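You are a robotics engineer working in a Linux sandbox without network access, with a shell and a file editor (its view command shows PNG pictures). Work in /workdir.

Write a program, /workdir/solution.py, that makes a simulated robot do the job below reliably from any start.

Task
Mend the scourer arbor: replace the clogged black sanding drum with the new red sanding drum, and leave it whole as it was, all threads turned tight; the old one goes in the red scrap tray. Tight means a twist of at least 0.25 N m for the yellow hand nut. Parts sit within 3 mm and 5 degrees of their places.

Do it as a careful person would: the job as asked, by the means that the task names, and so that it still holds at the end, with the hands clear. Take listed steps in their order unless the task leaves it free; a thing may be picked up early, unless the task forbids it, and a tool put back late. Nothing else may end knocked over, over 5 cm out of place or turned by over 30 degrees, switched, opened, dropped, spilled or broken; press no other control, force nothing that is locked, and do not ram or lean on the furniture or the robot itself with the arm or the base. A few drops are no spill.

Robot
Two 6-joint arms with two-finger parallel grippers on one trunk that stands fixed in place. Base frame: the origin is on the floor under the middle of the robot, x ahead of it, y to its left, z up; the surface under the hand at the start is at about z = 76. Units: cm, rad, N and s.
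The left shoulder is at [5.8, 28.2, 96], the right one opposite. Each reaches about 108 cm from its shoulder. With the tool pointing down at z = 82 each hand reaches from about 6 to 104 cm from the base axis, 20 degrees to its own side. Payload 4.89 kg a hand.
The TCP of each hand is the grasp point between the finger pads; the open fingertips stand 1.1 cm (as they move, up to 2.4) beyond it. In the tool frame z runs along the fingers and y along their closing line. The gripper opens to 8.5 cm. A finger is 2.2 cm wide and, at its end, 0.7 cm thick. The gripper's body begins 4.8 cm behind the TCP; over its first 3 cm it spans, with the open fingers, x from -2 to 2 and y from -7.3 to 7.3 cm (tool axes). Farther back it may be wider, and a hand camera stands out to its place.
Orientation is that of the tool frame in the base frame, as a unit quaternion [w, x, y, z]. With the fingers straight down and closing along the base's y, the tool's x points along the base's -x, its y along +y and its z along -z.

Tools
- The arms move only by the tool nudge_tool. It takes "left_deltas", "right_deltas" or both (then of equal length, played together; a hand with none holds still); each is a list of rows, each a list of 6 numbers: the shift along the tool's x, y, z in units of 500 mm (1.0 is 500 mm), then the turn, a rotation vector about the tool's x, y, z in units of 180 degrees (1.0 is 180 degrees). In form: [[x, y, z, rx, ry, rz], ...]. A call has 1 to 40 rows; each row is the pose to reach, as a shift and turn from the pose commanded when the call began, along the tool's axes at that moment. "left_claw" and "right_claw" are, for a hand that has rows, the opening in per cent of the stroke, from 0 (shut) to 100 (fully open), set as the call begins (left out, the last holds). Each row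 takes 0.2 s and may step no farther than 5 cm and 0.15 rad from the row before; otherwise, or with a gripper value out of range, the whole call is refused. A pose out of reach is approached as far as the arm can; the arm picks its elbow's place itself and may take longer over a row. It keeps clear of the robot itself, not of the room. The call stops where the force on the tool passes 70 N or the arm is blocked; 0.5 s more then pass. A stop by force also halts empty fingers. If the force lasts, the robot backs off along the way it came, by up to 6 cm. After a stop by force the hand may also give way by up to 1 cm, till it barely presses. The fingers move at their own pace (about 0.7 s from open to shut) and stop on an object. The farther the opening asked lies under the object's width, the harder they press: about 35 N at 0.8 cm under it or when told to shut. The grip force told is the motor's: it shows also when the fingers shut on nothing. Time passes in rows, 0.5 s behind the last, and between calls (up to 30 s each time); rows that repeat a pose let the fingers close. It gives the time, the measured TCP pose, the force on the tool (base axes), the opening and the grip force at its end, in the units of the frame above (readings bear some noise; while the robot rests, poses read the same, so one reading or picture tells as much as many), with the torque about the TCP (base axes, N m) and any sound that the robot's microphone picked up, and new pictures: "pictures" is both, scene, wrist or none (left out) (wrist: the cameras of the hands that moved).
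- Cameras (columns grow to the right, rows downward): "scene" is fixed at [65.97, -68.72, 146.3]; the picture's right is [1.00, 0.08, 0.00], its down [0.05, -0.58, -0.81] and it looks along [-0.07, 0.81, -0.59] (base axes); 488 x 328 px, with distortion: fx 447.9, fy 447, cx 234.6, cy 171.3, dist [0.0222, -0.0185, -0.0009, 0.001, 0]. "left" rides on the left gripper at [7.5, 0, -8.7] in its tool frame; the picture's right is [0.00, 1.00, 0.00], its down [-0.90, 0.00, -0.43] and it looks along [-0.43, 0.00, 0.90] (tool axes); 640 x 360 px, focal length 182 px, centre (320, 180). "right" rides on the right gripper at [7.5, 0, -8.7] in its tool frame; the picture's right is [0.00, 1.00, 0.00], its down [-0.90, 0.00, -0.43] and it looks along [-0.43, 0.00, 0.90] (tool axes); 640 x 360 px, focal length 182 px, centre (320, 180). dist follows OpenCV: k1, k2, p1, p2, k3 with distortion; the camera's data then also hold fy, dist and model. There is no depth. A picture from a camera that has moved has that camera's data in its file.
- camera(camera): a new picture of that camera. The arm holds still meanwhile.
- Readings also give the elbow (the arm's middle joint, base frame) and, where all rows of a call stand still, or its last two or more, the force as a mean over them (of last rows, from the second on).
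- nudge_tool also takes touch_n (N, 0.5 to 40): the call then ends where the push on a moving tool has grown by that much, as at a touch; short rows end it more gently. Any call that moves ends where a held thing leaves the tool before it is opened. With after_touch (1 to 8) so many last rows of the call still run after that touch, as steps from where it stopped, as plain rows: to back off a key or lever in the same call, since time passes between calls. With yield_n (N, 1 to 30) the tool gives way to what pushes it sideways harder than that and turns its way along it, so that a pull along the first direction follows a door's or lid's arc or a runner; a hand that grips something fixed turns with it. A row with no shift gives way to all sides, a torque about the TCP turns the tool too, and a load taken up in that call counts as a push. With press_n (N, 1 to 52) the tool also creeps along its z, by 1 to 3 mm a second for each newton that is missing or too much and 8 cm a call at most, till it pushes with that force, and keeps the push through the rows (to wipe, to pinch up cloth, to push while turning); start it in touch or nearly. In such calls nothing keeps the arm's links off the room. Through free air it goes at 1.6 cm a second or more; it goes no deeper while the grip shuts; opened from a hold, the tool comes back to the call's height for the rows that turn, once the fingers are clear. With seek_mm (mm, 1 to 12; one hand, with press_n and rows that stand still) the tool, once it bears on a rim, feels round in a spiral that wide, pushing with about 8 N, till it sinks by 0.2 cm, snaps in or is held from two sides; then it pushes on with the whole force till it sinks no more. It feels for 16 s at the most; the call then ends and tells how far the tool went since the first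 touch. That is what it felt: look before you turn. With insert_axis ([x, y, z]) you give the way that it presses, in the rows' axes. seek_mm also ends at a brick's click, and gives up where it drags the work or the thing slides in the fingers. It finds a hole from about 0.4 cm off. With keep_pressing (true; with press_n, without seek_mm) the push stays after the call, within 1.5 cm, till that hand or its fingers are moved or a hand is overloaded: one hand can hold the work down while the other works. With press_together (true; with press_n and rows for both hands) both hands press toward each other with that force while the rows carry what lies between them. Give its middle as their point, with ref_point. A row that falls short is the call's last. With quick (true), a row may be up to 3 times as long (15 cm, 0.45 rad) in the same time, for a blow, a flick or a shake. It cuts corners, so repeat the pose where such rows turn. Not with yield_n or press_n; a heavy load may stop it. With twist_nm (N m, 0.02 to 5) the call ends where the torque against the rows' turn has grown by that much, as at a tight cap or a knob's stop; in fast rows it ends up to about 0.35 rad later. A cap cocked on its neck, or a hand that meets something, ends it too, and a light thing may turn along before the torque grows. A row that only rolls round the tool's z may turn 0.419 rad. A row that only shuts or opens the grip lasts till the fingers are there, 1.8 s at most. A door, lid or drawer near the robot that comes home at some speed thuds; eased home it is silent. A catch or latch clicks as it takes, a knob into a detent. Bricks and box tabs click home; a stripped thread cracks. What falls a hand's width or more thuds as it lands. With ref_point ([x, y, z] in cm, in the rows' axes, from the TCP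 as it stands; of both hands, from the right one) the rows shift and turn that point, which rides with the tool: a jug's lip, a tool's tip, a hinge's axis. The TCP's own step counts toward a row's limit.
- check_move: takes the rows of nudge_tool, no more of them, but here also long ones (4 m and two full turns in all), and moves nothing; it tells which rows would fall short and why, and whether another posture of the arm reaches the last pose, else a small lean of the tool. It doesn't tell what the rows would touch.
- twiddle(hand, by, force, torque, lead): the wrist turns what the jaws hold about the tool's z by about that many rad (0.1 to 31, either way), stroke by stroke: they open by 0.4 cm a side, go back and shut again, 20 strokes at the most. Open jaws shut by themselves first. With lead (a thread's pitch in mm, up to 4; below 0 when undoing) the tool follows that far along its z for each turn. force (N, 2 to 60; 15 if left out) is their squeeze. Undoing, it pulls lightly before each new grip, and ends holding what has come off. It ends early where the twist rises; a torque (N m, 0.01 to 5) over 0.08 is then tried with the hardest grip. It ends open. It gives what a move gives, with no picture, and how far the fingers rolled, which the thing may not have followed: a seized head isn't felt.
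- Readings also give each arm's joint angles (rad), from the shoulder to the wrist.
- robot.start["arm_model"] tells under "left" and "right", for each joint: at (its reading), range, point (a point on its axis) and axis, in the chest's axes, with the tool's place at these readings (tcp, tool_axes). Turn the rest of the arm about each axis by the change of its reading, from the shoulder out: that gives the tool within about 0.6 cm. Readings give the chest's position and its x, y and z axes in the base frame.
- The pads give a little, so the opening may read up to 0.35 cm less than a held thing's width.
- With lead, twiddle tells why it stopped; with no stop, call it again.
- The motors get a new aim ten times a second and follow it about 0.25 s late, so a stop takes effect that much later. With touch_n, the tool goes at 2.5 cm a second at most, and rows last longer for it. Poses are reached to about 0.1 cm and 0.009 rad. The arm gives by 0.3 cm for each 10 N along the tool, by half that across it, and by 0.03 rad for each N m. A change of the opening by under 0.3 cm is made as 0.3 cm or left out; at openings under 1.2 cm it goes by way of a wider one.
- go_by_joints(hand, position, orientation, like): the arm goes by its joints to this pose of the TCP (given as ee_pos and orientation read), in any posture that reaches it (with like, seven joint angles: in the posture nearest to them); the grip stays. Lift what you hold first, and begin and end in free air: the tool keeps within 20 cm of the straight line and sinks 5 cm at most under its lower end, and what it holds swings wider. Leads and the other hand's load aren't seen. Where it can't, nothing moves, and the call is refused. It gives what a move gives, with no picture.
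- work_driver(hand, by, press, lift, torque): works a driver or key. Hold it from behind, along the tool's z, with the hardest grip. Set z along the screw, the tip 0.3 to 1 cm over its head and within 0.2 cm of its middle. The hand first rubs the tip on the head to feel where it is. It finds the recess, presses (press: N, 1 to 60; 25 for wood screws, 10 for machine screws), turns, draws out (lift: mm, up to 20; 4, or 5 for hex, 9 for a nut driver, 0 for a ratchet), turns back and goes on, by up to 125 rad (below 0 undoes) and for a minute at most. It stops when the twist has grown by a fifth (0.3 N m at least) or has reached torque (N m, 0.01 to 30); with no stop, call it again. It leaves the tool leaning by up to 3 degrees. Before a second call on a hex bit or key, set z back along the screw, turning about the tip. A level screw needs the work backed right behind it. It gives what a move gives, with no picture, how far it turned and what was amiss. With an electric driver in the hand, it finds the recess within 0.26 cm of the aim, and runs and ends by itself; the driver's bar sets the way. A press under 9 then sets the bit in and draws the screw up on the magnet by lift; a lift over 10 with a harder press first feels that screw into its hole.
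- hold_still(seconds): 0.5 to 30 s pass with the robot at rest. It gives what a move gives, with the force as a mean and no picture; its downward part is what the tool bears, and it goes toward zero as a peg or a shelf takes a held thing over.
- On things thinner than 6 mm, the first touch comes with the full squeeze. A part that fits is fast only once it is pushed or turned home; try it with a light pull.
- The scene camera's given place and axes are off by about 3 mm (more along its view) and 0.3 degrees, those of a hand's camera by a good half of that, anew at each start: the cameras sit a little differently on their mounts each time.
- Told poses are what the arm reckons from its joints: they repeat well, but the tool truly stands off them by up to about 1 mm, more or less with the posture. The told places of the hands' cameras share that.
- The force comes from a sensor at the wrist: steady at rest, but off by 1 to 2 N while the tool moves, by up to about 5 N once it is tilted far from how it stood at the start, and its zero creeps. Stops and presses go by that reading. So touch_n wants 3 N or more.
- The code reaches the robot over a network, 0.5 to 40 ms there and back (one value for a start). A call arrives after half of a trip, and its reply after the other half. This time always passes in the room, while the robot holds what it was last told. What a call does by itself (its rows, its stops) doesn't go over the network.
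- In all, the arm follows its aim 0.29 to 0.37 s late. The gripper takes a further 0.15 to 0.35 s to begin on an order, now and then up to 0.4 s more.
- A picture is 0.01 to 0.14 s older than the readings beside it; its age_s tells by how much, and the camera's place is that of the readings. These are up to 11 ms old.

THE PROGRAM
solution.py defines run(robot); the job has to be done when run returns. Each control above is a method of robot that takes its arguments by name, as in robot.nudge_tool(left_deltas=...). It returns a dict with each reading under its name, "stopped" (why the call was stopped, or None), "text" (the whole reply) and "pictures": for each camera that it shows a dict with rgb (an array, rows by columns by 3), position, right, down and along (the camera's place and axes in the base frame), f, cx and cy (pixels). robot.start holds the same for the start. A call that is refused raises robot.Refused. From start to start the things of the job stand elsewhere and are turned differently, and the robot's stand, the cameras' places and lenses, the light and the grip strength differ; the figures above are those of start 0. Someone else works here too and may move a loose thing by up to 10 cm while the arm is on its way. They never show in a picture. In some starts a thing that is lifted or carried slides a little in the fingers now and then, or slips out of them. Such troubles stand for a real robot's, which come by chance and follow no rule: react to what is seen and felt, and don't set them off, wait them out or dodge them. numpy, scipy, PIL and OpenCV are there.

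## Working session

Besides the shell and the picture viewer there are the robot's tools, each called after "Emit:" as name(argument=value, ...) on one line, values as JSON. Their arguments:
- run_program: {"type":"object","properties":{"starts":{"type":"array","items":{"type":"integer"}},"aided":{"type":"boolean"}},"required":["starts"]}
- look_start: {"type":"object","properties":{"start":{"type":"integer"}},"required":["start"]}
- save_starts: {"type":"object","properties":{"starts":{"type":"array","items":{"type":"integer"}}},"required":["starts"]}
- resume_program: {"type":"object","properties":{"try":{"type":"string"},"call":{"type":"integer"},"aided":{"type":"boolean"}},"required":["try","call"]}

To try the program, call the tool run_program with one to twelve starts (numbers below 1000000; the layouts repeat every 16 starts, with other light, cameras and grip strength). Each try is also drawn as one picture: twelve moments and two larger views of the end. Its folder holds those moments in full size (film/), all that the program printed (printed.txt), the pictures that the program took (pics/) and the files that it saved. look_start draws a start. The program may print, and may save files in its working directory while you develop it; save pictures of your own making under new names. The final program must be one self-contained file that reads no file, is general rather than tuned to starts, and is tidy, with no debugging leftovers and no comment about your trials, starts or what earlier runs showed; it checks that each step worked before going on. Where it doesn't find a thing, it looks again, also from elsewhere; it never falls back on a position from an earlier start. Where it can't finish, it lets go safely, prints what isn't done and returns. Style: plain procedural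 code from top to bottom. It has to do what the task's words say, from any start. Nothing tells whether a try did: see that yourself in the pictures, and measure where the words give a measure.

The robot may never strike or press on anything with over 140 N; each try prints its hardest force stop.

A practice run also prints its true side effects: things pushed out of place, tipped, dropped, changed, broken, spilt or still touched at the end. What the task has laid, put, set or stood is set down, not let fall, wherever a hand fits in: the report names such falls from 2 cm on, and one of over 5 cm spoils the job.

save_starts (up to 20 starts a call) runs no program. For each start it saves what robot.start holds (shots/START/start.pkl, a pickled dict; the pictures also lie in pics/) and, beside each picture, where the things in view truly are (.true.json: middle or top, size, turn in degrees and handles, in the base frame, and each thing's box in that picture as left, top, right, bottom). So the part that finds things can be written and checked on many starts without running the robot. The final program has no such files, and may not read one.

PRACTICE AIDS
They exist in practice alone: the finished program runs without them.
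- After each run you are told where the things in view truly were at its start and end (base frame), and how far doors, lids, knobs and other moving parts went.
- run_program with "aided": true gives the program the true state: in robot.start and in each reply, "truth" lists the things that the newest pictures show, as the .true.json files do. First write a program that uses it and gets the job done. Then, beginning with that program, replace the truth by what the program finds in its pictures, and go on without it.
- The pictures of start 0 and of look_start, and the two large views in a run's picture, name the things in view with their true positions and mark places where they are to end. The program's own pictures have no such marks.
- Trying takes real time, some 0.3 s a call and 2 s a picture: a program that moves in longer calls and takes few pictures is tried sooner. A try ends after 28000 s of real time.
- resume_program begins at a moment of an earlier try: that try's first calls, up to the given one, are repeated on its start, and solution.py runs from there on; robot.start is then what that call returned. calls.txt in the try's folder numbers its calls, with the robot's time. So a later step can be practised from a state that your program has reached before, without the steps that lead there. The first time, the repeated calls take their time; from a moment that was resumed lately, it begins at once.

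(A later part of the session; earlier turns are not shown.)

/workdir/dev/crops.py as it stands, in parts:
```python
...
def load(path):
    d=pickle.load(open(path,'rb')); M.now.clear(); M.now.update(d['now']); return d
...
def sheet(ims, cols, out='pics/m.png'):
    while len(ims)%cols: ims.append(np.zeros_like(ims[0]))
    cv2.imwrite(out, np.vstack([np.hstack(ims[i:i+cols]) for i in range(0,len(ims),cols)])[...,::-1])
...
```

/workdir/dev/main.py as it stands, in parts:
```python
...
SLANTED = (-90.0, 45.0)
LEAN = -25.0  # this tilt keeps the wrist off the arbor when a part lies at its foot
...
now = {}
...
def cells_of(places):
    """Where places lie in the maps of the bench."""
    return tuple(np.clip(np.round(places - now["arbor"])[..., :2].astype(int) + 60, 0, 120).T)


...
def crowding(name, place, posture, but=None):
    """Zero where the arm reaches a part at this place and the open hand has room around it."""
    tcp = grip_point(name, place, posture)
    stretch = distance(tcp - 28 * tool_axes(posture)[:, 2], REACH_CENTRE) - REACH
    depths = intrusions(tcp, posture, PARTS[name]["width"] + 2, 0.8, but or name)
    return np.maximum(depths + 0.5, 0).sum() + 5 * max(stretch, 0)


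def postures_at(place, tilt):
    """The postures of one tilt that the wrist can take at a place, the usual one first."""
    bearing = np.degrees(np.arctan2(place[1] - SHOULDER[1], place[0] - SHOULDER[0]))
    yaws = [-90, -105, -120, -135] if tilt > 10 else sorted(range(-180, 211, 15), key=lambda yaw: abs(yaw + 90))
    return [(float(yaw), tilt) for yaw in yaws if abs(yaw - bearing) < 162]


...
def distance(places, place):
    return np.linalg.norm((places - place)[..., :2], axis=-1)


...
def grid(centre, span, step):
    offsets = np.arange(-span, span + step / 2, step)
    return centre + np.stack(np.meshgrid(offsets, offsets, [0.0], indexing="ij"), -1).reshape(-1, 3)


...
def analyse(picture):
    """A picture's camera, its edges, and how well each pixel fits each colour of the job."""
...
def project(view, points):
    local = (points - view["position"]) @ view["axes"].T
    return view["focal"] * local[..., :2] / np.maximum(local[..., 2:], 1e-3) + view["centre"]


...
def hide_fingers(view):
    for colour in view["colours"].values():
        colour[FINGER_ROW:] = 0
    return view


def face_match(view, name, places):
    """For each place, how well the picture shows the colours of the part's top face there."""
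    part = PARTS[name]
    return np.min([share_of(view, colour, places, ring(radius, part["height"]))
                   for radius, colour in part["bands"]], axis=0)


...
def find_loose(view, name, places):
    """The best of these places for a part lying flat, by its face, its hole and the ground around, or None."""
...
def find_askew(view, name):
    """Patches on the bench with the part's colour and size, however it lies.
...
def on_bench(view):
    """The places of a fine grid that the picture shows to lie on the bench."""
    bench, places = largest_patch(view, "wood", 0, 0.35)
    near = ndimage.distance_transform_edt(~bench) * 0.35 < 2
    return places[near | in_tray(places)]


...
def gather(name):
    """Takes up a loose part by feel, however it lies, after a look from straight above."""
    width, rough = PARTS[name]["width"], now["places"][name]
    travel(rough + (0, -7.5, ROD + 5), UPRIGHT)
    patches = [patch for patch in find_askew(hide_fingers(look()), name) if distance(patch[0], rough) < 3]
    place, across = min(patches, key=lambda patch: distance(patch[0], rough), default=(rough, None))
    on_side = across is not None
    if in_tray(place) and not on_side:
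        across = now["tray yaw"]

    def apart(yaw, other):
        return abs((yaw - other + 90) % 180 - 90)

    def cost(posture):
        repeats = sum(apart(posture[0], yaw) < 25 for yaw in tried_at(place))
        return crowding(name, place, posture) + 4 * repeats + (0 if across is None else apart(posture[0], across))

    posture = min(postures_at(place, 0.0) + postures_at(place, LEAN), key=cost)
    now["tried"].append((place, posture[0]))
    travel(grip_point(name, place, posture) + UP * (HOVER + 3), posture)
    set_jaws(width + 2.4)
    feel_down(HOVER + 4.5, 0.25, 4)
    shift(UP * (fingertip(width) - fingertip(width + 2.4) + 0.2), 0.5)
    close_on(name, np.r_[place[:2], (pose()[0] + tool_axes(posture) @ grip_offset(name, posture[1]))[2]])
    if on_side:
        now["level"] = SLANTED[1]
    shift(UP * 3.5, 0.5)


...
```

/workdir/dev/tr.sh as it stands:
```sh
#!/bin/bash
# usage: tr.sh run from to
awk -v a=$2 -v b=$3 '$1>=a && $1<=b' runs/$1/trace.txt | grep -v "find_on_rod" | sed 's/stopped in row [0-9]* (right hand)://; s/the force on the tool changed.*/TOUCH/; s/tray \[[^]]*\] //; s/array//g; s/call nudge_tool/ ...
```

```bash
cd /workdir && for r in 28 30 33; do echo "--- $r"; grep "INJECT\|== turn_nut\|survey nut\|left the tool" runs/017_start$r/trace.txt | sed 's/tray.*}//; s/array//; s/  */ /g' | cut -c1-170; done; t=$(grep "INJECT old" runs/017_start33/trace.txt | awk '{print $1}'); dev/tr.sh 017_start33 $((t+10)) $((t+50)) 200 | sed 's/{.*old drum/{old/'; t=$(grep "left the tool" runs/017_start28/trace.txt | head -1| awk '{print $1}'); dev/tr.sh 017_start28 $((t-22)) $((t+5)) 200 | sed 's/{.*}//'
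```

```text
--- 28
 46 survey nut rod [ 0. 0. 14.65] [(([ 0.07, 0.2 , 14.42]), 0)]
 290 INJECT turned [(([ -9.43, -11.8 , 1.02]), 90)]
 303 call nudge_tool [] [ -9.16 -10.32 6.14] F [0.5, -3.5, -1.3] Tz -0.1 w 2.77 g 0.1 stopped in row 8 (right hand): the held thing left the tool; the commanded pose is n
 314 survey nut rod None [(([-7.33, -8.2 , 0.02]), 0)]
 357 survey nut rod None [(([ -0.03, -14.8 , 0.02]), 0)]
 587 INJECT old drum [-9.65 25.54 9.33]
 671 call nudge_tool ['right_claw'] [ -5.26 -29.43 2.19] F [-0.07, -0.32, -0.17] Tz 0.02 w 6.03 g 0.0 stopped in row 4 (right hand): the held thing left the tool; the com
 707 call nudge_tool ['right_claw'] [ -7.96 -21.59 2.53] F [-1.58, 1.93, 1.46] Tz -0.07 w 5.29 g 2.7 stopped in row 4 (right hand): the held thing left the tool; the comm
 810 call nudge_tool ['right_claw'] [ 8.71 -12.6 2.59] F [-1.86, 2.39, 1.37] Tz -0.18 w 4.66 g 17.1 stopped in row 4 (right hand): the held thing left the tool; the comma
 949 call nudge_tool ['right_claw'] [-11. 10.07 2.23] F [-0.3, -0.43, 0.47] Tz 0.01 w 5.48 g 6.1 stopped in row 4 (right hand): the held thing left the tool; the commande
 1030 survey nut rod None [(([ -0.03, -14.8 , 0.02]), 0)]
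 1248 survey nut rod [ 0. 0. 14.65] [(([ 0.07, 0.2 , 14.42]), 0)]
--- 30
 46 survey nut rod [ 0. 0. 14.35] [(([ 0.04, 0.09, 14.42]), 0)]
 289 INJECT turned [(([-11.76, 9.39, 1.02]), 90)]
 313 INJECT turned []
 320 survey nut rod None 
 550 INJECT old drum [-10.13 25.4 9.38]
 934 survey nut rod None 
 941 == turn_nut_over ([-12.13 9.03 0. ])
 994 survey nut rod None [(([-12.16, 9.09, 0.02]), 0)]
 1224 survey nut rod [ 0. 0. 14.3] [(([ 0.04, 0.09, 14.42]), 0)]
--- 33
 51 survey nut rod [ 0. 0. 14.4] [(([-0.13, 0.09, 14.38]), 0)]
 302 INJECT turned [(([-9.33, -3.81, 0.98]), 90)]
 327 INJECT turned [(([-10.83, -3.91, -0.02]), 180)]
 334 survey nut rod None [(([-10.83, -3.91, -0.02]), 180)]
 569 INJECT old drum [-9.71 25.35 9.4 ]
 972 call nudge_tool [] [ 0.06 -14.99 21.31] F [0.3, -0.1, 0.4] Tz -0.01 w 3.25 g 0.1 stopped in row 9 (right hand): the held thing left the tool; the commanded pose is n
 1024 survey nut rod None [(([-10.83, -3.91, -0.02]), 180)]
 1031 == turn_nut_over ([-10.67 -3.94 0. ])
 1091 survey nut rod None [(([-10.63, -3.91, -0.02]), 0)]
 1320 survey nut rod [ 0. 0. 14.45] [(([-0.13, 0.09, 14.38]), 0)]
 585 ['right_claw'] [-4.07 -9.98 32.04] F [0.37, 0.17, 0.48] Tz -0.01 w 8.51 g 0.1 
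 585 look 41
 585 survey old drum rod None {'new drum': (-11.3, -19.4), 'nut': (-10.6, -4.0), 'flange': (0.4, -15.3), 'felt bob': (-10.9, 9.7), 'upper spacer': (6.2, -23.0), 'blue drum': (8.8, -10.8), 'lower space
 585 == take_off (old drum)
 585 == gather (old drum)
 588 look 42
 588 find_askew (view old drum) -> ()
 592 ['right_claw'] [-9.46 18.26 19.89] F [0.31, -0.43, -0.08] Tz 0.03 w 8.01 g 0.0 
 600 feel_down (9.00 0.25 4) -> False
 604 ['right_claw'] [-9.47 18.26 11.81] F [-0.03, -0.05, -0.11] Tz 0.0 w 4.59 g 0.1 
 605 ['right_claw'] [-9.47 18.26 11.81] F [-0.04, -0.07, -0.08] Tz 0.01 w 4.59 g 0.0 
 607 ['right_claw'] [-9.47 18.26 11.81] F [-0.03, -0.11, -0.08] Tz 0.01 w 7.11 g 0.1 
 607 == let_go ()
 617 ['right_claw'] [-3.81 -9.89 32.04] F [0.15, 0.1, 0.17] Tz -0.02 w 8.51 g 0.0 
 617 look 43
 617 survey old drum rod None {'new drum': (-11.3, -19.4), 'nut': (-10.6, -4.0), 'flange': (0.4, -15.3), 'felt bob': (-10.9, 9.7), 'upper spacer': (6.2, -23.0), 'blue drum': (9.2, -10.8), 'lower space
 617 == take_off (old drum)
 617 == gather (old drum)
 287 ['touch_n'] [ -9.19 -14.19 2.51] F [-1.5, 2.3, 2.9] Tz -0.11 w 3.81 g 38.2 TOUCH
 287 feel_down (3.50) -> True
 287 look 17
 289 ['right_claw'] [ -9.19 -14.18 2.51] F [-1.72, 2.56, 2.46] Tz -0.09 w 5.81 g 0.0 
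 290 look 18
 290 INJECT turned [(([ -9.43, -11.8 , 1.02]), 90)]
 295 ['right_claw'] [ -9.15 -10.22 7.71] F [0.34, -3.38, -1.01] Tz -0.08 w 5.81 g 0.1 
 295 look 19
 299 feel_down (3.44 0.35 5) -> False
 301 ['right_claw'] [ -9.16 -10.34 3.14] F [0.75, -3.03, -0.45] Tz -0.1 w 3.74 g 34.7 
 303 [] [ -9.16 -10.32 6.14] F [0.5, -3.5, -1.3] Tz -0.1 w 2.77 g 0.1 the held thing left the tool; the commanded pose is now the measured one 
 305 == let_go ()
```

```bash
cd /workdir && python - <<'EOF'
s=open('dev/main.py').read()
s=s.replace("+ 5 * max(stretch, 0)","+ 50 * max(stretch, 0)")
s=s.replace('''    posture = min(postures_at(place, 0.0) + postures_at(place, LEAN), key=cost)
''','''    tilts = (0.0, LEAN) if on_side else (0.0, LEAN, SLANTED[1])
    posture = min((posture for tilt in tilts for posture in postures_at(place, tilt)), key=cost)
''')
open('dev/main.py','w').write(s)
EOF
cat dev/main.py dev/tail.py > solution.py && python -c "import ast;ast.parse(open('solution.py').read())"
```

```text
(no output)
```

Emit:
run_program(starts=[36,37,38,39,40,41,42,43,44,45,46,47])

```text
start 36: the program ran to its end; ended at 296 s after 63 calls; force stops 0; side effects: arbor nut on the floor; picture: runs/018_start36/film.png
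truly, at the start (base frame, cm): new red sanding drum middle [71.3, -18.3, 77.5], turned -179.0 degrees; blue sanding drum middle [71.0, 4.0, 85.0], turned -90.0 degrees; felt bob middle [71.0, 4.0, 88.4], turned -90.0 degrees; arbor flange middle [71.0, 4.0, 89.9], turned -90.0 degrees; yellow hand nut middle [71.0, 4.0, 91.3], turned -90.0 degrees; clogged black sanding drum middle [71.0, 4.0, 81.1], turned -90.0 degrees; red scrap tray top [61.0, 29.0, 76.4], turned -90.0 degrees; red scrap tray middle [61.0, 29.0, 77.5], turned -90.0 degrees
truly, at the end (base frame, cm): new red sanding drum middle [71.3, -18.3, 77.5], turned -179.0 degrees; blue sanding drum middle [71.0, 4.0, 85.0], turned -90.0 degrees; felt bob middle [71.0, 4.0, 88.4], turned -90.0 degrees; arbor flange middle [71.0, 4.0, 89.9], turned -90.0 degrees; clogged black sanding drum middle [71.0, 4.0, 81.1], turned -90.0 degrees; red scrap tray top [61.0, 29.0, 76.4], turned -90.0 degrees; red scrap tray middle [61.0, 29.0, 77.5], turned -90.0 degrees
truly, parts that move: low carton front flap turns from 0 (shut) to 150 (open) degrees: -60 at the start, -60 to -60 on the way, -60 at the end; low carton left flap turns from 0 (shut) to 150 (open) degrees: 110 at the start, 110 to 110 on the way, 110 at the end; low carton right flap turns from 0 (shut) to 150 (open) degrees: 176 at the start, 176 to 176 on the way, 176 at the end; low carton back flap turns from 0 (shut) to 150 (open) degrees: 125 at the start, 125 to 125 on the way, 125 at the end
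The nut: it slipped out of the fingers. Looking again.
Stopped: the nut was not found. Not done: take off the nut; take off the flange; take off the felt bob; take off the upper spacer; take off the blue drum; take off the lower spacer; put the old drum in the tray; fit the new drum; fit the lower spacer; fit the blue drum; fit the upper spacer; fit the felt bob; fit the flange; fit the nut; see that the old drum is in the tray.

start 37: the program ran to its end; ended at 1063 s after 399 calls; force stops 0; side effects: none; picture: runs/018_start37/film.png
truly, at the start (base frame, cm): new red sanding drum middle [80.0, -17.2, 77.5], turned -88.0 degrees; arbor spacer middle [76.0, -1.0, 83.2], turned -90.0 degrees; blue sanding drum middle [76.0, -1.0, 85.0], turned -90.0 degrees; felt bob middle [76.0, -1.0, 88.4], turned -90.0 degrees; arbor flange middle [76.0, -1.0, 89.9], turned -90.0 degrees; yellow hand nut middle [76.0, -1.0, 91.3], turned -90.0 degrees; clogged black sanding drum middle [76.0, -1.0, 81.1], turned -90.0 degrees; red scrap tray top [66.0, 24.0, 76.4], turned -90.0 degrees; red scrap tray middle [66.0, 24.0, 77.5], turned -90.0 degrees
truly, at the end (base frame, cm): new red sanding drum middle [76.0, -1.0, 81.1], turned -88.0 degrees; arbor spacer middle [76.0, -1.0, 83.2], turned -93.0 degrees; blue sanding drum middle [76.0, -1.0, 85.0], turned -90.0 degrees; felt bob middle [76.0, -1.0, 88.4], turned -94.0 degrees; arbor flange middle [76.0, -1.1, 89.9], turned -83.0 degrees; yellow hand nut middle [76.0, -1.0, 91.3], turned 42.0 degrees; clogged black sanding drum middle [66.2, 24.4, 77.9], turned -92.0 degrees; red scrap tray top [66.0, 24.0, 76.4], turned -90.0 degrees; low carton left flap middle [106.5, -11.5, 91.4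], turned to 110.0 degrees (shut 0.0, open 150.0); low carton front flap middle [96.2, -26.0, 81.9], turned to -60.0 degrees (shut 0.0, open 150.0)
truly, parts that move: low carton left flap turns from 0 (shut) to 150 (open) degrees: 110 at the start, 110 to 110 on the way, 110 at the end; low carton front flap turns from 0 (shut) to 150 (open) degrees: -60 at the start, -60 to -60 on the way, -60 at the end; low carton back flap turns from 0 (shut) to 150 (open) degrees: 125 at the start, 125 to 125 on the way, 125 at the end; low carton right flap turns from 0 (shut) to 150 (open) degrees: 176 at the start, 176 to 176 on the way, 176 at the end
Done: the arbor is whole, its nut bears 0.35 N m, and the old drum is in the tray.

start 38: the program ran to its end; ended at 1059 s after 365 calls; force stops 0; side effects: none; picture: runs/018_start38/film.png
truly, at the start (base frame, cm): new red sanding drum middle [49.1, -15.0, 77.5], turned -171.0 degrees; blue sanding drum middle [61.0, -1.0, 85.0], turned -90.0 degrees; felt bob middle [61.0, -1.0, 88.4], turned -90.0 degrees; arbor flange middle [61.0, -1.0, 89.9], turned -90.0 degrees; yellow hand nut middle [61.0, -1.0, 91.3], turned -90.0 degrees; clogged black sanding drum middle [61.0, -1.0, 81.1], turned -90.0 degrees; red scrap tray top [51.0, 24.0, 76.4], turned -90.0 degrees; red scrap tray middle [51.0, 24.0, 77.5], turned -90.0 degrees; low carton front flap middle [81.2, -26.0, 81.9], turned to -60.0 degrees (shut 0.0, open 150.0)
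truly, at the end (base frame, cm): new red sanding drum middle [61.0, -1.0, 81.1], turned -170.0 degrees; blue sanding drum middle [61.0, -1.0, 85.0], turned -107.0 degrees; felt bob middle [61.0, -1.0, 88.4], turned -90.0 degrees; arbor flange middle [61.0, -1.0, 89.9], turned -90.0 degrees; yellow hand nut middle [61.0, -1.0, 91.3], turned 34.0 degrees; clogged black sanding drum middle [51.1, 24.6, 77.9], turned -89.0 degrees; red scrap tray top [51.0, 24.0, 76.4], turned -90.0 degrees; low carton left flap middle [91.5, -11.5, 91.4], turned to 110.0 degrees (shut 0.0, open 150.0); low carton front flap middle [81.2, -26.0, 81.9], turned to -60.0 degrees (shut 0.0, open 150.0)
truly, parts that move: low carton front flap turns from 0 (shut) to 150 (open) degrees: -60 at the start, -60 to -60 on the way, -60 at the end; low carton left flap turns from 0 (shut) to 150 (open) degrees: 110 at the start, 110 to 110 on the way, 110 at the end; low carton right flap turns from 0 (shut) to 150 (open) degrees: 176 at the start, 176 to 176 on the way, 176 at the end; low carton back flap turns from 0 (shut) to 150 (open) degrees: 125 at the start, 125 to 125 on the way, 125 at the end
The upper spacer: it slipped out of the fingers. Looking again.
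Done: the arbor is whole, its nut bears 0.65 N m, and the old drum is in the tray.

start 39: the program ran to its end; ended at 1096 s after 391 calls; force stops 0; side effects: none; picture: runs/018_start39/film.png
truly, at the start (base frame, cm): new red sanding drum middle [47.8, -12.1, 77.5], turned -144.0 degrees; blue sanding drum middle [61.0, 4.0, 85.0], turned -90.0 degrees; felt bob middle [61.0, 4.0, 88.4], turned -90.0 degrees; arbor flange middle [61.0, 4.0, 89.9], turned -90.0 degrees; yellow hand nut middle [61.0, 4.0, 91.3], turned -90.0 degrees; clogged black sanding drum middle [61.0, 4.0, 81.1], turned -90.0 degrees; red scrap tray top [51.0, 29.0, 76.4], turned -90.0 degrees; red scrap tray middle [51.0, 29.0, 77.5], turned -90.0 degrees; low carton front flap middle [81.2, -21.0, 81.9], turned to -60.0 degrees (shut 0.0, open 150.0); low carton left flap middle [91.5, -6.5, 91.4], turned to 110.0 degrees (shut 0.0, open 150.0)
truly, at the end (base frame, cm): new red sanding drum middle [61.0, 4.0, 81.1], turned -144.0 degrees; blue sanding drum middle [61.0, 4.0, 85.0], turned -90.0 degrees; felt bob middle [61.0, 4.0, 88.4], turned -93.0 degrees; arbor flange middle [61.0, 4.0, 89.9], turned -90.0 degrees; yellow hand nut middle [61.0, 4.0, 91.3], turned 40.0 degrees; clogged black sanding drum middle [50.9, 29.5, 77.9], turned -90.0 degrees; red scrap tray top [51.0, 29.0, 76.4], turned -90.0 degrees; low carton left flap middle [91.5, -6.5, 91.4], turned to 110.0 degrees (shut 0.0, open 150.0); low carton front flap middle [81.2, -21.0, 81.9], turned to -60.0 degrees (shut 0.0, open 150.0)
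truly, parts that move: low carton front flap turns from 0 (shut) to 150 (open) degrees: -60 at the start, -60 to -60 on the way, -60 at the end; low carton left flap turns from 0 (shut) to 150 (open) degrees: 110 at the start, 110 to 110 on the way, 110 at the end; low carton right flap turns from 0 (shut) to 150 (open) degrees: 176 at the start, 176 to 176 on the way, 176 at the end; low carton back flap turns from 0 (shut) to 150 (open) degrees: 125 at the start, 125 to 125 on the way, 125 at the end
Done: the arbor is whole, its nut bears 0.35 N m, and the old drum is in the tray.

start 40: the program ran to its end; ended at 1030 s after 376 calls; force stops 0; side effects: none; picture: runs/018_start40/film.png
truly, at the start (base frame, cm): new red sanding drum middle [60.2, -5.8, 77.5], turned -180.0 degrees; arbor spacer middle [66.0, 4.0, 83.2], turned -90.0 degrees; blue sanding drum middle [66.0, 4.0, 85.0], turned -90.0 degrees; felt bob middle [66.0, 4.0, 88.4], turned -90.0 degrees; arbor flange middle [66.0, 4.0, 89.9], turned -90.0 degrees; yellow hand nut middle [66.0, 4.0, 91.3], turned -90.0 degrees; clogged black sanding drum middle [66.0, 4.0, 81.1], turned -90.0 degrees; red scrap tray top [56.0, 29.0, 76.4], turned -90.0 degrees; red scrap tray middle [56.0, 29.0, 77.5], turned -90.0 degrees
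truly, at the end (base frame, cm): new red sanding drum middle [66.0, 4.0, 81.1], turned 180.0 degrees; arbor spacer middle [66.0, 4.0, 83.2], turned -96.0 degrees; blue sanding drum middle [66.0, 4.0, 85.0], turned -90.0 degrees; felt bob middle [66.0, 4.0, 88.4], turned -90.0 degrees; arbor flange middle [66.0, 4.0, 89.9], turned -90.0 degrees; yellow hand nut middle [66.0, 4.0, 91.3], turned 40.0 degrees; clogged black sanding drum middle [56.1, 29.6, 77.9], turned -91.0 degrees; red scrap tray top [56.0, 29.0, 76.4], turned -90.0 degrees; low carton left flap middle [96.5, -6.5, 91.4], turned to 110.0 degrees (shut 0.0, open 150.0); low carton front flap middle [86.2, -21.0, 81.9], turned to -60.0 degrees (shut 0.0, open 150.0); arbor leaflet middle [93.1, 15.3, 89.3], turned -47.0 degrees
truly, parts that move: low carton left flap turns from 0 (shut) to 150 (open) degrees: 110 at the start, 110 to 110 on the way, 110 at the end; low carton front flap turns from 0 (shut) to 150 (open) degrees: -60 at the start, -60 to -60 on the way, -60 at the end; low carton right flap turns from 0 (shut) to 150 (open) degrees: 176 at the start, 176 to 176 on the way, 176 at the end; low carton back flap turns from 0 (shut) to 150 (open) degrees: 125 at the start, 125 to 125 on the way, 125 at the end
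Done: the arbor is whole, its nut bears 0.47 N m, and the old drum is in the tray.

start 41: the program ran to its end; ended at 1058 s after 377 calls; force stops 0; side effects: none; picture: runs/018_start41/film.png
truly, at the start (base frame, cm): new red sanding drum middle [66.0, -17.2, 77.5], turned 111.0 degrees; blue sanding drum middle [61.0, -1.0, 85.0], turned -90.0 degrees; felt bob middle [61.0, -1.0, 88.4], turned -90.0 degrees; arbor flange middle [61.0, -1.0, 89.9], turned -90.0 degrees; yellow hand nut middle [61.0, -1.0, 91.3], turned -90.0 degrees; clogged black sanding drum middle [61.0, -1.0, 81.1], turned -90.0 degrees; red scrap tray top [51.0, 24.0, 76.4], turned -90.0 degrees; red scrap tray middle [51.0, 24.0, 77.5], turned -90.0 degrees
truly, at the end (base frame, cm): new red sanding drum middle [61.0, -1.0, 81.1], turned 111.0 degrees; blue sanding drum middle [61.0, -1.0, 85.0], turned -92.0 degrees; felt bob middle [61.0, -1.0, 88.4], turned -104.0 degrees; arbor flange middle [61.0, -1.0, 89.9], turned -90.0 degrees; yellow hand nut middle [61.0, -1.0, 91.3], turned 42.0 degrees; clogged black sanding drum middle [50.8, 24.3, 77.9], turned -89.0 degrees; red scrap tray top [51.0, 24.0, 76.4], turned -90.0 degrees; low carton left flap middle [91.5, -11.5, 91.4], turned to 110.0 degrees (shut 0.0, open 150.0); low carton front flap middle [81.2, -26.0, 81.9], turned to -60.0 degrees (shut 0.0, open 150.0)
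truly, parts that move: low carton left flap turns from 0 (shut) to 150 (open) degrees: 110 at the start, 110 to 110 on the way, 110 at the end; low carton front flap turns from 0 (shut) to 150 (open) degrees: -60 at the start, -60 to -60 on the way, -60 at the end; low carton right flap turns from 0 (shut) to 150 (open) degrees: 176 at the start, 176 to 176 on the way, 176 at the end; low carton back flap turns from 0 (shut) to 150 (open) degrees: 125 at the start, 125 to 125 on the way, 125 at the end
Done: the arbor is whole, its nut bears 0.45 N m, and the old drum is in the tray.

start 42: the program ran to its end; ended at 1065 s after 370 calls; force stops 0; side effects: none; picture: runs/018_start42/film.png
truly, at the start (base frame, cm): new red sanding drum middle [60.8, -23.6, 77.5], turned -155.0 degrees; blue sanding drum middle [66.0, -1.0, 85.0], turned -90.0 degrees; felt bob middle [66.0, -1.0, 88.4], turned -90.0 degrees; arbor flange middle [66.0, -1.0, 89.9], turned -90.0 degrees; yellow hand nut middle [66.0, -1.0, 91.3], turned -90.0 degrees; clogged black sanding drum middle [66.0, -1.0, 81.1], turned -90.0 degrees; red scrap tray top [56.0, 24.0, 76.4], turned -90.0 degrees; red scrap tray middle [56.0, 24.0, 77.5], turned -90.0 degrees
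truly, at the end (base frame, cm): new red sanding drum middle [66.0, -1.0, 81.1], turned -110.0 degrees; blue sanding drum middle [66.0, -1.0, 85.0], turned -91.0 degrees; felt bob middle [66.0, -1.0, 88.4], turned -90.0 degrees; arbor flange middle [66.0, -1.0, 89.9], turned -90.0 degrees; yellow hand nut middle [66.0, -1.0, 91.3], turned 39.0 degrees; clogged black sanding drum middle [56.0, 24.5, 77.9], turned -90.0 degrees; red scrap tray top [56.0, 24.0, 76.4], turned -90.0 degrees; low carton left flap middle [96.5, -11.5, 91.4], turned to 110.0 degrees (shut 0.0, open 150.0); low carton front flap middle [86.2, -26.0, 81.9], turned to -60.0 degrees (shut 0.0, open 150.0); arbor leaflet middle [92.9, 11.6, 89.3], turned -46.0 degrees
truly, parts that move: low carton front flap turns from 0 (shut) to 150 (open) degrees: -60 at the start, -60 to -60 on the way, -60 at the end; low carton left flap turns from 0 (shut) to 150 (open) degrees: 110 at the start, 110 to 110 on the way, 110 at the end; low carton right flap turns from 0 (shut) to 150 (open) degrees: 176 at the start, 176 to 176 on the way, 176 at the end; low carton back flap turns from 0 (shut) to 150 (open) degrees: 125 at the start, 125 to 125 on the way, 125 at the end
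Done: the arbor is whole, its nut bears 0.53 N m, and the old drum is in the tray.

start 43: the program ran to its end; ended at 1105 s after 382 calls; force stops 0; side effects: none; picture: runs/018_start43/film.png
truly, at the start (base frame, cm): new red sanding drum middle [46.0, -23.6, 77.5], turned 18.0 degrees; blue sanding drum middle [56.0, -1.0, 85.0], turned -90.0 degrees; felt bob middle [56.0, -1.0, 88.4], turned -90.0 degrees; arbor flange middle [56.0, -1.0, 89.9], turned -90.0 degrees; yellow hand nut middle [56.0, -1.0, 91.3], turned -90.0 degrees; clogged black sanding drum middle [56.0, -1.0, 81.1], turned -90.0 degrees; red scrap tray top [46.0, 24.0, 76.4], turned -90.0 degrees; low carton front flap middle [76.2, -26.0, 81.9], turned to -60.0 degrees (shut 0.0, open 150.0); red scrap tray middle [46.0, 24.0, 77.5], turned -90.0 degrees; arbor leaflet middle [85.7, 11.4, 89.3], turned -46.0 degrees; low carton left flap middle [86.5, -11.5, 91.4], turned to 110.0 degrees (shut 0.0, open 150.0); low carton right flap middle [86.5, -44.5, 86.2], turned to 176.0 degrees (shut 0.0, open 150.0); tipped sole middle [49.7, -64.2, 86.7], turned -34.0 degrees
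truly, at the end (base frame, cm): new red sanding drum middle [56.0, -1.0, 81.1], turned 64.0 degrees; blue sanding drum middle [56.0, -1.0, 85.0], turned -105.0 degrees; felt bob middle [56.0, -1.0, 88.4], turned -90.0 degrees; arbor flange middle [56.0, -1.0, 89.9], turned -88.0 degrees; yellow hand nut middle [56.0, -1.0, 91.3], turned 42.0 degrees; clogged black sanding drum middle [46.4, 24.3, 77.9], turned -93.0 degrees; red scrap tray top [46.2, 24.0, 76.4], turned -90.0 degrees; low carton left flap middle [86.5, -11.5, 91.4], turned to 110.0 degrees (shut 0.0, open 150.0); low carton front flap middle [76.2, -26.0, 81.9], turned to -60.0 degrees (shut 0.0, open 150.0)
truly, parts that move: low carton front flap turns from 0 (shut) to 150 (open) degrees: -60 at the start, -60 to -60 on the way, -60 at the end; low carton left flap turns from 0 (shut) to 150 (open) degrees: 110 at the start, 110 to 110 on the way, 110 at the end; low carton right flap turns from 0 (shut) to 150 (open) degrees: 176 at the start, 176 to 176 on the way, 176 at the end; low carton back flap turns from 0 (shut) to 150 (open) degrees: 125 at the start, 125 to 125 on the way, 125 at the end
Done: the arbor is whole, its nut bears 0.39 N m, and the old drum is in the tray.

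start 44: the program ran to its end; ended at 1208 s after 449 calls; force stops 0; side effects: none; picture: runs/018_start44/film.png
truly, at the start (base frame, cm): new red sanding drum middle [65.8, -25.3, 77.5], turned 100.0 degrees; arbor spacer middle [71.0, 4.0, 83.2], turned -90.0 degrees; blue sanding drum middle [71.0, 4.0, 85.0], turned -90.0 degrees; felt bob middle [71.0, 4.0, 88.4], turned -90.0 degrees; arbor flange middle [71.0, 4.0, 89.9], turned -90.0 degrees; yellow hand nut middle [71.0, 4.0, 91.3], turned -90.0 degrees; clogged black sanding drum middle [71.0, 4.0, 81.1], turned -90.0 degrees; red scrap tray top [61.0, 29.0, 76.4], turned -90.0 degrees; red scrap tray middle [61.0, 29.0, 77.5], turned -90.0 degrees
truly, at the end (base frame, cm): new red sanding drum middle [71.0, 4.0, 81.1], turned 99.0 degrees; arbor spacer middle [71.0, 4.0, 83.2], turned -91.0 degrees; blue sanding drum middle [71.0, 4.0, 85.0], turned -91.0 degrees; felt bob middle [71.0, 4.0, 88.4], turned -93.0 degrees; arbor flange middle [71.0, 4.0, 89.9], turned -91.0 degrees; yellow hand nut middle [71.0, 4.0, 91.3], turned 42.0 degrees; clogged black sanding drum middle [61.2, 29.1, 77.9], turned -90.0 degrees; red scrap tray top [61.1, 29.0, 76.4], turned -90.0 degrees; low carton left flap middle [101.5, -6.5, 91.4], turned to 110.0 degrees (shut 0.0, open 150.0); low carton front flap middle [91.2, -21.0, 81.9], turned to -60.0 degrees (shut 0.0, open 150.0)
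truly, parts that move: low carton front flap turns from 0 (shut) to 150 (open) degrees: -60 at the start, -60 to -60 on the way, -60 at the end; low carton left flap turns from 0 (shut) to 150 (open) degrees: 110 at the start, 110 to 110 on the way, 110 at the end; low carton right flap turns from 0 (shut) to 150 (open) degrees: 176 at the start, 176 to 176 on the way, 176 at the end; low carton back flap turns from 0 (shut) to 150 (open) degrees: 125 at the start, 125 to 125 on the way, 125 at the end
The new drum: it is not where it was seen. Looking again.
Done: the arbor is whole, its nut bears 0.40 N m, and the old drum is in the tray.

start 45: the program ran to its end; ended at 1128 s after 399 calls; force stops 0; side effects: none; picture: runs/018_start45/film.png
truly, at the start (base frame, cm): new red sanding drum middle [62.7, -26.1, 77.5], turned -79.0 degrees; blue sanding drum middle [56.0, -1.0, 85.0], turned -90.0 degrees; felt bob middle [56.0, -1.0, 88.4], turned -90.0 degrees; arbor flange middle [56.0, -1.0, 89.9], turned -90.0 degrees; yellow hand nut middle [56.0, -1.0, 91.3], turned -90.0 degrees; clogged black sanding drum middle [56.0, -1.0, 81.1], turned -90.0 degrees; red scrap tray top [46.0, 24.0, 76.4], turned -90.0 degrees; low carton front flap middle [76.2, -26.0, 81.9], turned to -60.0 degrees (shut 0.0, open 150.0); red scrap tray middle [46.0, 24.0, 77.5], turned -90.0 degrees; tipped sole middle [49.7, -64.2, 86.7], turned -34.0 degrees; low carton left flap middle [86.5, -11.5, 91.4], turned to 110.0 degrees (shut 0.0, open 150.0); low carton right flap middle [86.5, -44.5, 86.2], turned to 176.0 degrees (shut 0.0, open 150.0); tipped sole middle [41.0, -68.4, 93.7], turned 129.0 degrees; tipped sole middle [55.3, -68.0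, 86.1], turned -75.0 degrees
truly, at the end (base frame, cm): new red sanding drum middle [56.0, -1.0, 81.1], turned -75.0 degrees; blue sanding drum middle [56.0, -1.0, 85.0], turned -87.0 degrees; felt bob middle [56.0, -1.0, 88.4], turned -94.0 degrees; arbor flange middle [56.0, -1.0, 89.9], turned -90.0 degrees; yellow hand nut middle [56.0, -1.0, 91.3], turned 43.0 degrees; clogged black sanding drum middle [45.8, 24.1, 77.9], turned -90.0 degrees; red scrap tray top [46.0, 24.0, 76.4], turned -90.0 degrees; low carton left flap middle [86.5, -11.5, 91.4], turned to 110.0 degrees (shut 0.0, open 150.0); low carton front flap middle [76.2, -26.0, 81.9], turned to -60.0 degrees (shut 0.0, open 150.0)
truly, parts that move: low carton front flap turns from 0 (shut) to 150 (open) degrees: -60 at the start, -60 to -60 on the way, -60 at the end; low carton left flap turns from 0 (shut) to 150 (open) degrees: 110 at the start, 110 to 110 on the way, 110 at the end; low carton right flap turns from 0 (shut) to 150 (open) degrees: 176 at the start, 176 to 176 on the way, 176 at the end; low carton back flap turns from 0 (shut) to 150 (open) degrees: 125 at the start, 125 to 125 on the way, 125 at the end
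Done: the arbor is whole, its nut bears 0.41 N m, and the old drum is in the tray.

start 46: the program ran to its end; ended at 1152 s after 409 calls; force stops 0; side effects: none; picture: runs/018_start46/film.png
truly, at the start (base frame, cm): new red sanding drum middle [44.3, -17.0, 77.5], turned 145.0 degrees; blue sanding drum middle [46.0, -1.0, 85.0], turned -90.0 degrees; felt bob middle [46.0, -1.0, 88.4], turned -90.0 degrees; arbor flange middle [46.0, -1.0, 89.9], turned -90.0 degrees; yellow hand nut middle [46.0, -1.0, 91.3], turned -90.0 degrees; clogged black sanding drum middle [46.0, -1.0, 81.1], turned -90.0 degrees; red scrap tray top [36.0, 24.0, 76.4], turned -90.0 degrees; arbor leaflet middle [74.7, 11.2, 89.3], turned -55.0 degrees; red scrap tray middle [36.0, 24.0, 77.5], turned -90.0 degrees; low carton left flap middle [76.5, -11.5, 91.4], turned to 110.0 degrees (shut 0.0, open 150.0); low carton front flap middle [66.2, -26.0, 81.9], turned to -60.0 degrees (shut 0.0, open 150.0)
truly, at the end (base frame, cm): new red sanding drum middle [46.0, -1.0, 81.1], turned 145.0 degrees; blue sanding drum middle [46.0, -1.0, 85.0], turned -149.0 degrees; felt bob middle [46.0, -1.0, 88.4], turned -90.0 degrees; arbor flange middle [46.0, -1.0, 89.9], turned -90.0 degrees; yellow hand nut middle [46.0, -1.0, 91.3], turned 42.0 degrees; clogged black sanding drum middle [36.3, 24.6, 77.9], turned -90.0 degrees; red scrap tray top [36.1, 24.0, 76.4], turned -90.0 degrees; low carton left flap middle [76.5, -11.5, 91.4], turned to 110.0 degrees (shut 0.0, open 150.0); low carton front flap middle [66.2, -26.0, 81.9], turned to -60.0 degrees (shut 0.0, open 150.0)
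truly, parts that move: low carton left flap turns from 0 (shut) to 150 (open) degrees: 110 at the start, 110 to 110 on the way, 110 at the end; low carton front flap turns from 0 (shut) to 150 (open) degrees: -60 at the start, -60 to -60 on the way, -60 at the end; low carton right flap turns from 0 (shut) to 150 (open) degrees: 176 at the start, 176 to 176 on the way, 176 at the end; low carton back flap turns from 0 (shut) to 150 (open) degrees: 125 at the start, 125 to 125 on the way, 125 at the end
The blue drum: it is not where it was seen. Looking again.
Done: the arbor is whole, its nut bears 0.38 N m, and the old drum is in the tray.

start 47: the program ran to its end; ended at 1621 s after 672 calls; force stops 0; side effects: none; picture: runs/018_start47/film.png
truly, at the start (base frame, cm): new red sanding drum middle [50.0, -13.5, 77.5], turned 140.0 degrees; blue sanding drum middle [61.0, -1.0, 85.0], turned -90.0 degrees; felt bob middle [61.0, -1.0, 88.4], turned -90.0 degrees; arbor flange middle [61.0, -1.0, 89.9], turned -90.0 degrees; yellow hand nut middle [61.0, -1.0, 91.3], turned -90.0 degrees; clogged black sanding drum middle [61.0, -1.0, 81.1], turned -90.0 degrees; red scrap tray top [51.0, 24.0, 76.4], turned -90.0 degrees; low carton front flap middle [81.2, -26.0, 81.9], turned to -60.0 degrees (shut 0.0, open 150.0); red scrap tray middle [51.0, 24.0, 77.5], turned -90.0 degrees; low carton left flap middle [91.5, -11.5, 91.4], turned to 110.0 degrees (shut 0.0, open 150.0)
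truly, at the end (base frame, cm): new red sanding drum middle [61.0, -1.0, 81.1], turned 140.0 degrees; blue sanding drum middle [61.0, -1.0, 85.0], turned -105.0 degrees; arbor spacer middle [61.0, -1.0, 86.8], turned -89.0 degrees; felt bob middle [74.6, 11.9, 77.0], turned -91.0 degrees; arbor flange middle [61.0, -1.0, 87.9], turned -89.0 degrees; yellow hand nut middle [61.0, -1.0, 91.3], turned 89.0 degrees; clogged black sanding drum middle [50.9, 23.4, 77.9], turned -150.0 degrees; red scrap tray top [51.1, 23.0, 76.4], turned -90.0 degrees; low carton left flap middle [91.5, -11.5, 91.4], turned to 110.0 degrees (shut 0.0, open 150.0); low carton front flap middle [81.2, -26.0, 81.9], turned to -60.0 degrees (shut 0.0, open 150.0)
truly, parts that move: low carton front flap turns from 0 (shut) to 150 (open) degrees: -60 at the start, -60 to -60 on the way, -60 at the end; low carton left flap turns from 0 (shut) to 150 (open) degrees: 110 at the start, 110 to 110 on the way, 110 at the end; low carton right flap turns from 0 (shut) to 150 (open) degrees: 176 at the start, 176 to 176 on the way, 176 at the end; low carton back flap turns from 0 (shut) to 150 (open) degrees: 125 at the start, 125 to 125 on the way, 125 at the end
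The felt bob: it is not where it was seen. Looking again.
The felt bob: the fingers did not close on it. Looking again.
The felt bob: the fingers did not close on it. Looking again.
The flange: it met nothing on the way down. Looking again.
The flange: it met nothing on the way down. Looking again.
The flange: it met nothing on the way down. Looking again.
The flange: it met nothing on the way down. Looking again.
The flange: it met nothing on the way down. Looking again.
The flange: it met nothing on the way down. Looking again.
Done: the arbor is whole, its nut bears 0.50 N m, and the old drum is in the tray.
```

```bash
cd /workdir; dev/tr.sh 018_start36 235 275 220 | sed 's/{.*}//'; echo; t=$(grep "== put_on (felt" runs/018_start47/trace.txt | head -1| awk '{print $1}'); dev/tr.sh 018_start47 $((t-2)) $((t+175)) 170 | sed "s/{.*'felt bob'/{felt/"
```

```text
 254 call twiddle ['hand', 'by', 'lead', 'force'] [ 0.09 -0.03 18.94] F [0.5, 0.0, -0.6] Tz 0.0 w 3.8 g 43.4 it has come off its thread and is still held -9.425
 256 ['right_claw'] [ 0.09 -0.03 18.94] F [0.34, -0.04, -0.67] Tz 0.0 w 3.8 g 43.3 
 256 == lift_off_rod ()
 257 parking_spots (nut ) -> (([ -9. -12. 0.] -90.00) ([-11. 10. 0.] -90.00) ([ 5. -14. 0.] -90.00))
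 257 == set_down ([ -9. -12. 0.] (-90.00 0.00) 1.60 0.90)
 268 [] [ -9.04 -11.9 21.39] F [0.6, 0.1, 0.4] Tz 0.0 w 2.68 g 0.0 the held thing left the tool; the commanded pose is now the measured one ['heard: thud'] 
 270 call hold_still ['seconds'] [ -9.05 -11.9 21.39] F [0.72, 0.16, 0.24] Tz 0.0 w 2.68 g 0.1 ['heard: thud, thud, thud, thud'] 
 270 == let_go ()

 743 ['right_claw'] [-3.92 -9.93 32.02] F [0.3, 0.39, 0.19] Tz 0.02 w 8.53 g 0.0 
 743 look 61
 743 survey upper spacer rod [0. 0. 9.9] {felt: (5.0, 13.7), 'old drum': (-10.1, 25.3)} 
 744 look 62
 744 survey felt bob rod None {felt: (5.0, 13.7), 'old drum': (-10.1, 25.3)} 
 744 == put_on (felt bob)
 744 == hover_over (felt bob (-90.00 0.00))
 752 ['right_claw'] [ 5.04 13.75 6.84] F [0.29, 0.71, 0.58] Tz 0.03 w 7.65 g 0.1 
 752 look 63
 752 == let_go ()
 762 ['right_claw'] [-4.2 -9.98 31.94] F [0.52, 0.49, 0.32] Tz 0.02 w 8.53 g 0.1 
 762 look 64
 765 look 65
 765 survey felt bob rod None {felt: (-0.1, -14.5), 'old drum': (-10.1, 25.3)} 
 765 == put_on (felt bob)
 765 == take_off (felt bob)
 765 == gather (felt bob)
 768 look 66
 768 find_askew (view felt bob) -> ()
 773 ['right_claw'] [ -0.44 -14.33 10.09] F [0.54, 0.36, 0.33] Tz -0.03 w 8.04 g 0.2 
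 781 ['touch_n'] [ -0.42 -14.32 1.68] F [0.4, 0.0, 1.8] Tz -0.04 w 8.04 g 0.3 TOUCH
 781 feel_down (9.00 0.25 4) -> True
 784 ['right_claw'] [ -0.42 -14.34 2.56] F [0.56, 0.48, -0.33] Tz -0.07 w 5.12 g 0.1 
 786 ['right_claw'] [ -0.42 -14.34 2.56] F [0.51, 0.48, -0.34] Tz -0.05 w 5.12 g 0.0 
 788 ['right_claw'] [ -0.42 -14.34 2.56] F [0.53, 0.49, -0.34] Tz -0.04 w 7.12 g 0.2 
 788 == let_go ()
 797 ['right_claw'] [ -3.94 -10.03 31.96] F [0.24, 0.22, -0.25] Tz 0.02 w 8.53 g 0.1 
 797 look 67
 800 look 68
 800 survey felt bob rod None {felt: (-0.1, -14.5), 'old drum': (-10.1, 25.3)} 
 800 == put_on (felt bob)
 800 == take_off (felt bob)
 800 == gather (felt bob)
 803 look 69
 803 find_askew (view felt bob) -> ()
 808 ['right_claw'] [ -0.14 -15.12 9.99] F [-1.2, 0.42, 1.1] Tz -0.06 w 8.04 g 0.0 
 816 ['touch_n'] [ -0.17 -15.09 1.75] F [-1.1, 0.3, 1.5] Tz -0.07 w 8.04 g 0.2 TOUCH
 816 feel_down (9.00 0.25 4) -> True
 819 ['right_claw'] [ -0.23 -15.1 2.66] F [-0.91, 0.67, 0.5] Tz -0.05 w 5.12 g 0.0 
 820 ['right_claw'] [ -0.23 -15.1 2.66] F [-0.93, 0.65, 0.54] Tz -0.05 w 5.12 g 0.1 
 822 ['right_claw'] [ -0.23 -15.1 2.66] F [-0.92, 0.68, 0.52] Tz -0.04 w 7.12 g 0.1 
 822 == let_go ()
 833 ['right_claw'] [-3.95 -9.97 32.04] F [0.37, 0.39, 0.24] Tz 0.0 w 8.53 g 0.1 
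 833 look 70
 835 look 71
 835 survey felt bob rod [ 0. 0. 11.1] {'nut': (-12.0, 8.9), 'flange': (0.3, -15.0), 'old drum': (-10.1, 25.3)} 
 838 look 72
 838 survey flange rod None {'nut': (-12.0, 8.9), 'flange': (0.3, -15.0), 'old drum': (-10.1, 25.3)} 
 838 == put_on (flange)
 838 == hover_over (flange (-90.00 0.00))
 845 ['right_claw'] [ 0.38 -15.02 6.91] F [-0.31, 0.17, 0.8] Tz 0.04 w 6.24 g 0.0 
 845 look 73
 845 fit_part (view flange [ -0.09 -15.44 0. ] 0.60) -> [ -0.06 -15.02 0. ]
 845 == pick (flange [ -0.06 -15.02 0. ] (-90.00 0.00))
 849 feel_down (3.54 0.35 5) -> False
 851 ['right_claw'] [ -0.13 -15.02 2.43] F [-0.08, 0.49, 1.52] Tz 0.02 w 4.2 g 37.0 
 853 look 74
 853 fit_part (view flange [ -0.12 -15.01 1.52] 1.20 1.60) -> [ -0.21 -15.02 1.56]
 853 grip True off-nominal [-0.09 -0.04 0.04] at [ -0.21 -15.05 1.52] 
 853 == aim_at_rod (flange)
 858 look 75
 858 fit_part (view flange [ 0.03 0.12 19.01] 1.20 1.60) -> [ 0. 0.4 19.29]
 858 grip True off-nominal [-0.11 0.03 0.04] at [ 0. 0.19 19.01] 
 859 look 76
 859 fit_part (view flange [-0.07 0. 16.96] 1.20 1.60) -> [-0.06 0.24 17.32]
 859 grip True off-nominal [-0.1 -0. 0.04] at [-0.06 -0.03 16.96] 
 861 look 77
 861 fit_part (view flange [ 0.05 0.08 17.01] 1.20 1.60) -> [ 0.05 0.35 17.36]
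 861 grip True off-nominal [-0.1 0.01 0.04] at [ 0.05 0.08 17.01] 
 862 look 78
 862 fit_part (view flange [ 0.05 0.07 17.01] 1.20 1.60) -> [ 0.05 0.35 17.36]
 862 grip True off-nominal [-0.1 0.02 0.04] at [ 0.05 0.08 17.01] 
 863 == thread_on (flange)
 869 feel_down (2.89 0.13) -> False
 869 feel_down (-0.04 0.40) -> False
 874 feel_down (2.66 0.12) -> False
 874 == let_go ()
 876 == lift_off_rod ()
 880 parking_spots (flange {0.0}) -> (([ -9. -12. 0.] -90.00) ([ 5. 14. 0.] -90.00) ([ 6. -14. 0.] -90.00))
 880 == set_down ([ -9. -12. 0.] (-90.00 0.00) 1.60 0.90)
 886 look 79
 886 fit_part (view flange [ -9.02 -12.04 4.51] 1.20 1.60) -> [ -9.03 -11.76 4.87]
 886 grip True off-nominal [-0.11 0.02 0.04] at [ -9.03 -12.04 4.51] 
 889 feel_down (3.71 0.40) -> False
 891 ['touch_n'] [ -8.86 -12.05 2.45] F [0.7, 0.1, 0.7] Tz 0.03 w 4.2 g 37.5 TOUCH
 891 feel_down (2.50) -> True
 893 ['right_claw'] [ -8.86 -12.05 2.45] F [0.36, 0.18, 0.61] Tz 0.04 w 5.8 g 0.1 
 903 ['right_claw'] [ -3.99 -10.12 31.94] F [0.28, -0.03, -0.27] Tz 0.0 w 8.53 g 0.0 
 903 look 80
 903 survey flange rod None {'nut': (-12.4, 8.9), 'old drum': (-10.1, 25.3), 'flange': (-8.6, -12.0)} 
 903 == put_on (flange)
 903 == hover_over (flange (-90.00 0.00))
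 910 ['right_claw'] [ -8.62 -12.03 7. ] F [0.02, 0.02, 0.67] Tz 0.02 w 6.2 g 0.1 
 910 look 81
 910 fit_part (view flange [ -9.02 -12.45 0. ] 0.60) -> [ -8.98 -12.08 0. ]
 910 == pick (flange [ -8.98 -12.08 0. ] (-90.00 0.00))
 914 feel_down (3.48 0.35 5) -> False
 916 ['right_claw'] [ -8.99 -12.08 2.43] F [-0.42, -0.01, 0.87] Tz 0.04 w 4.2 g 36.9 
 918 look 82
 918 fit_part (view flange [ -8.94 -12.06 1.49] 1.20 1.60) -> [ -9.01 -12.06 1.49]
 918 grip True off-nominal [-0.07 -0. 0.04] at [ -9.01 -12.06 1.49] 
 918 == aim_at_rod (flange)
```

View /workdir/runs/018_start47/film.png

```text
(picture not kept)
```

```bash
cd /workdir && python - <<'EOF'
import sys,glob,pickle; sys.path.insert(0,'dev')
from crops import *
ims=[]
r='runs/018_start47/'
for n in (64,65):
    d=load(r+f'p{n:03d}.pkl'); v=M.hide_fingers(M.analyse(d))
    im=d['rgb'].copy()
    spots=M.on_bench(v); px=M.project(v,spots).astype(int)
    ok=(px>=0).all(1)&(px[:,0]<640)&(px[:,1]<360); im2=im.copy(); im2[px[ok,1],px[ok,0],1]=255
    ims+= [cv2.resize(im[:250,100:540],None,fx=2,fy=2,interpolation=cv2.INTER_CUBIC),cv2.resize(im2[:250,100:540],None,fx=2,fy=2)]
    true=np.array([74.6,11.9,M.now['arbor'][2]])
    print(n,M.distance(spots,true).min(),M.face_match(v,'felt bob',true[None]),M.find_loose(v,'felt bob',M.grid(true,1,0.35)),M.find_askew(v,'felt bob'),M.now['inland'][M.cells_of(true)],M.now['free'][M.cells_of(true)],M.project(v,true))
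sheet(ims,2)
EOF
```

```text
64 0.20428243819821656 [0.37890625] None [(array([72.80077362, 11.66216469, 75.93551415]), 180.0)] 1.0 True [408.1092119  200.40220801]
65 0.20428243819821656 [0.] None [(array([58.4335289 , -4.2466855 , 75.93551415]), None), (array([65.30078125,  1.86216855, 75.93551415]), None), (array([ 71.96754456, -20.53598976,  75.93551415]), 176.82009887695312)] 1.0 True [315.87396368 204.83738042]
```

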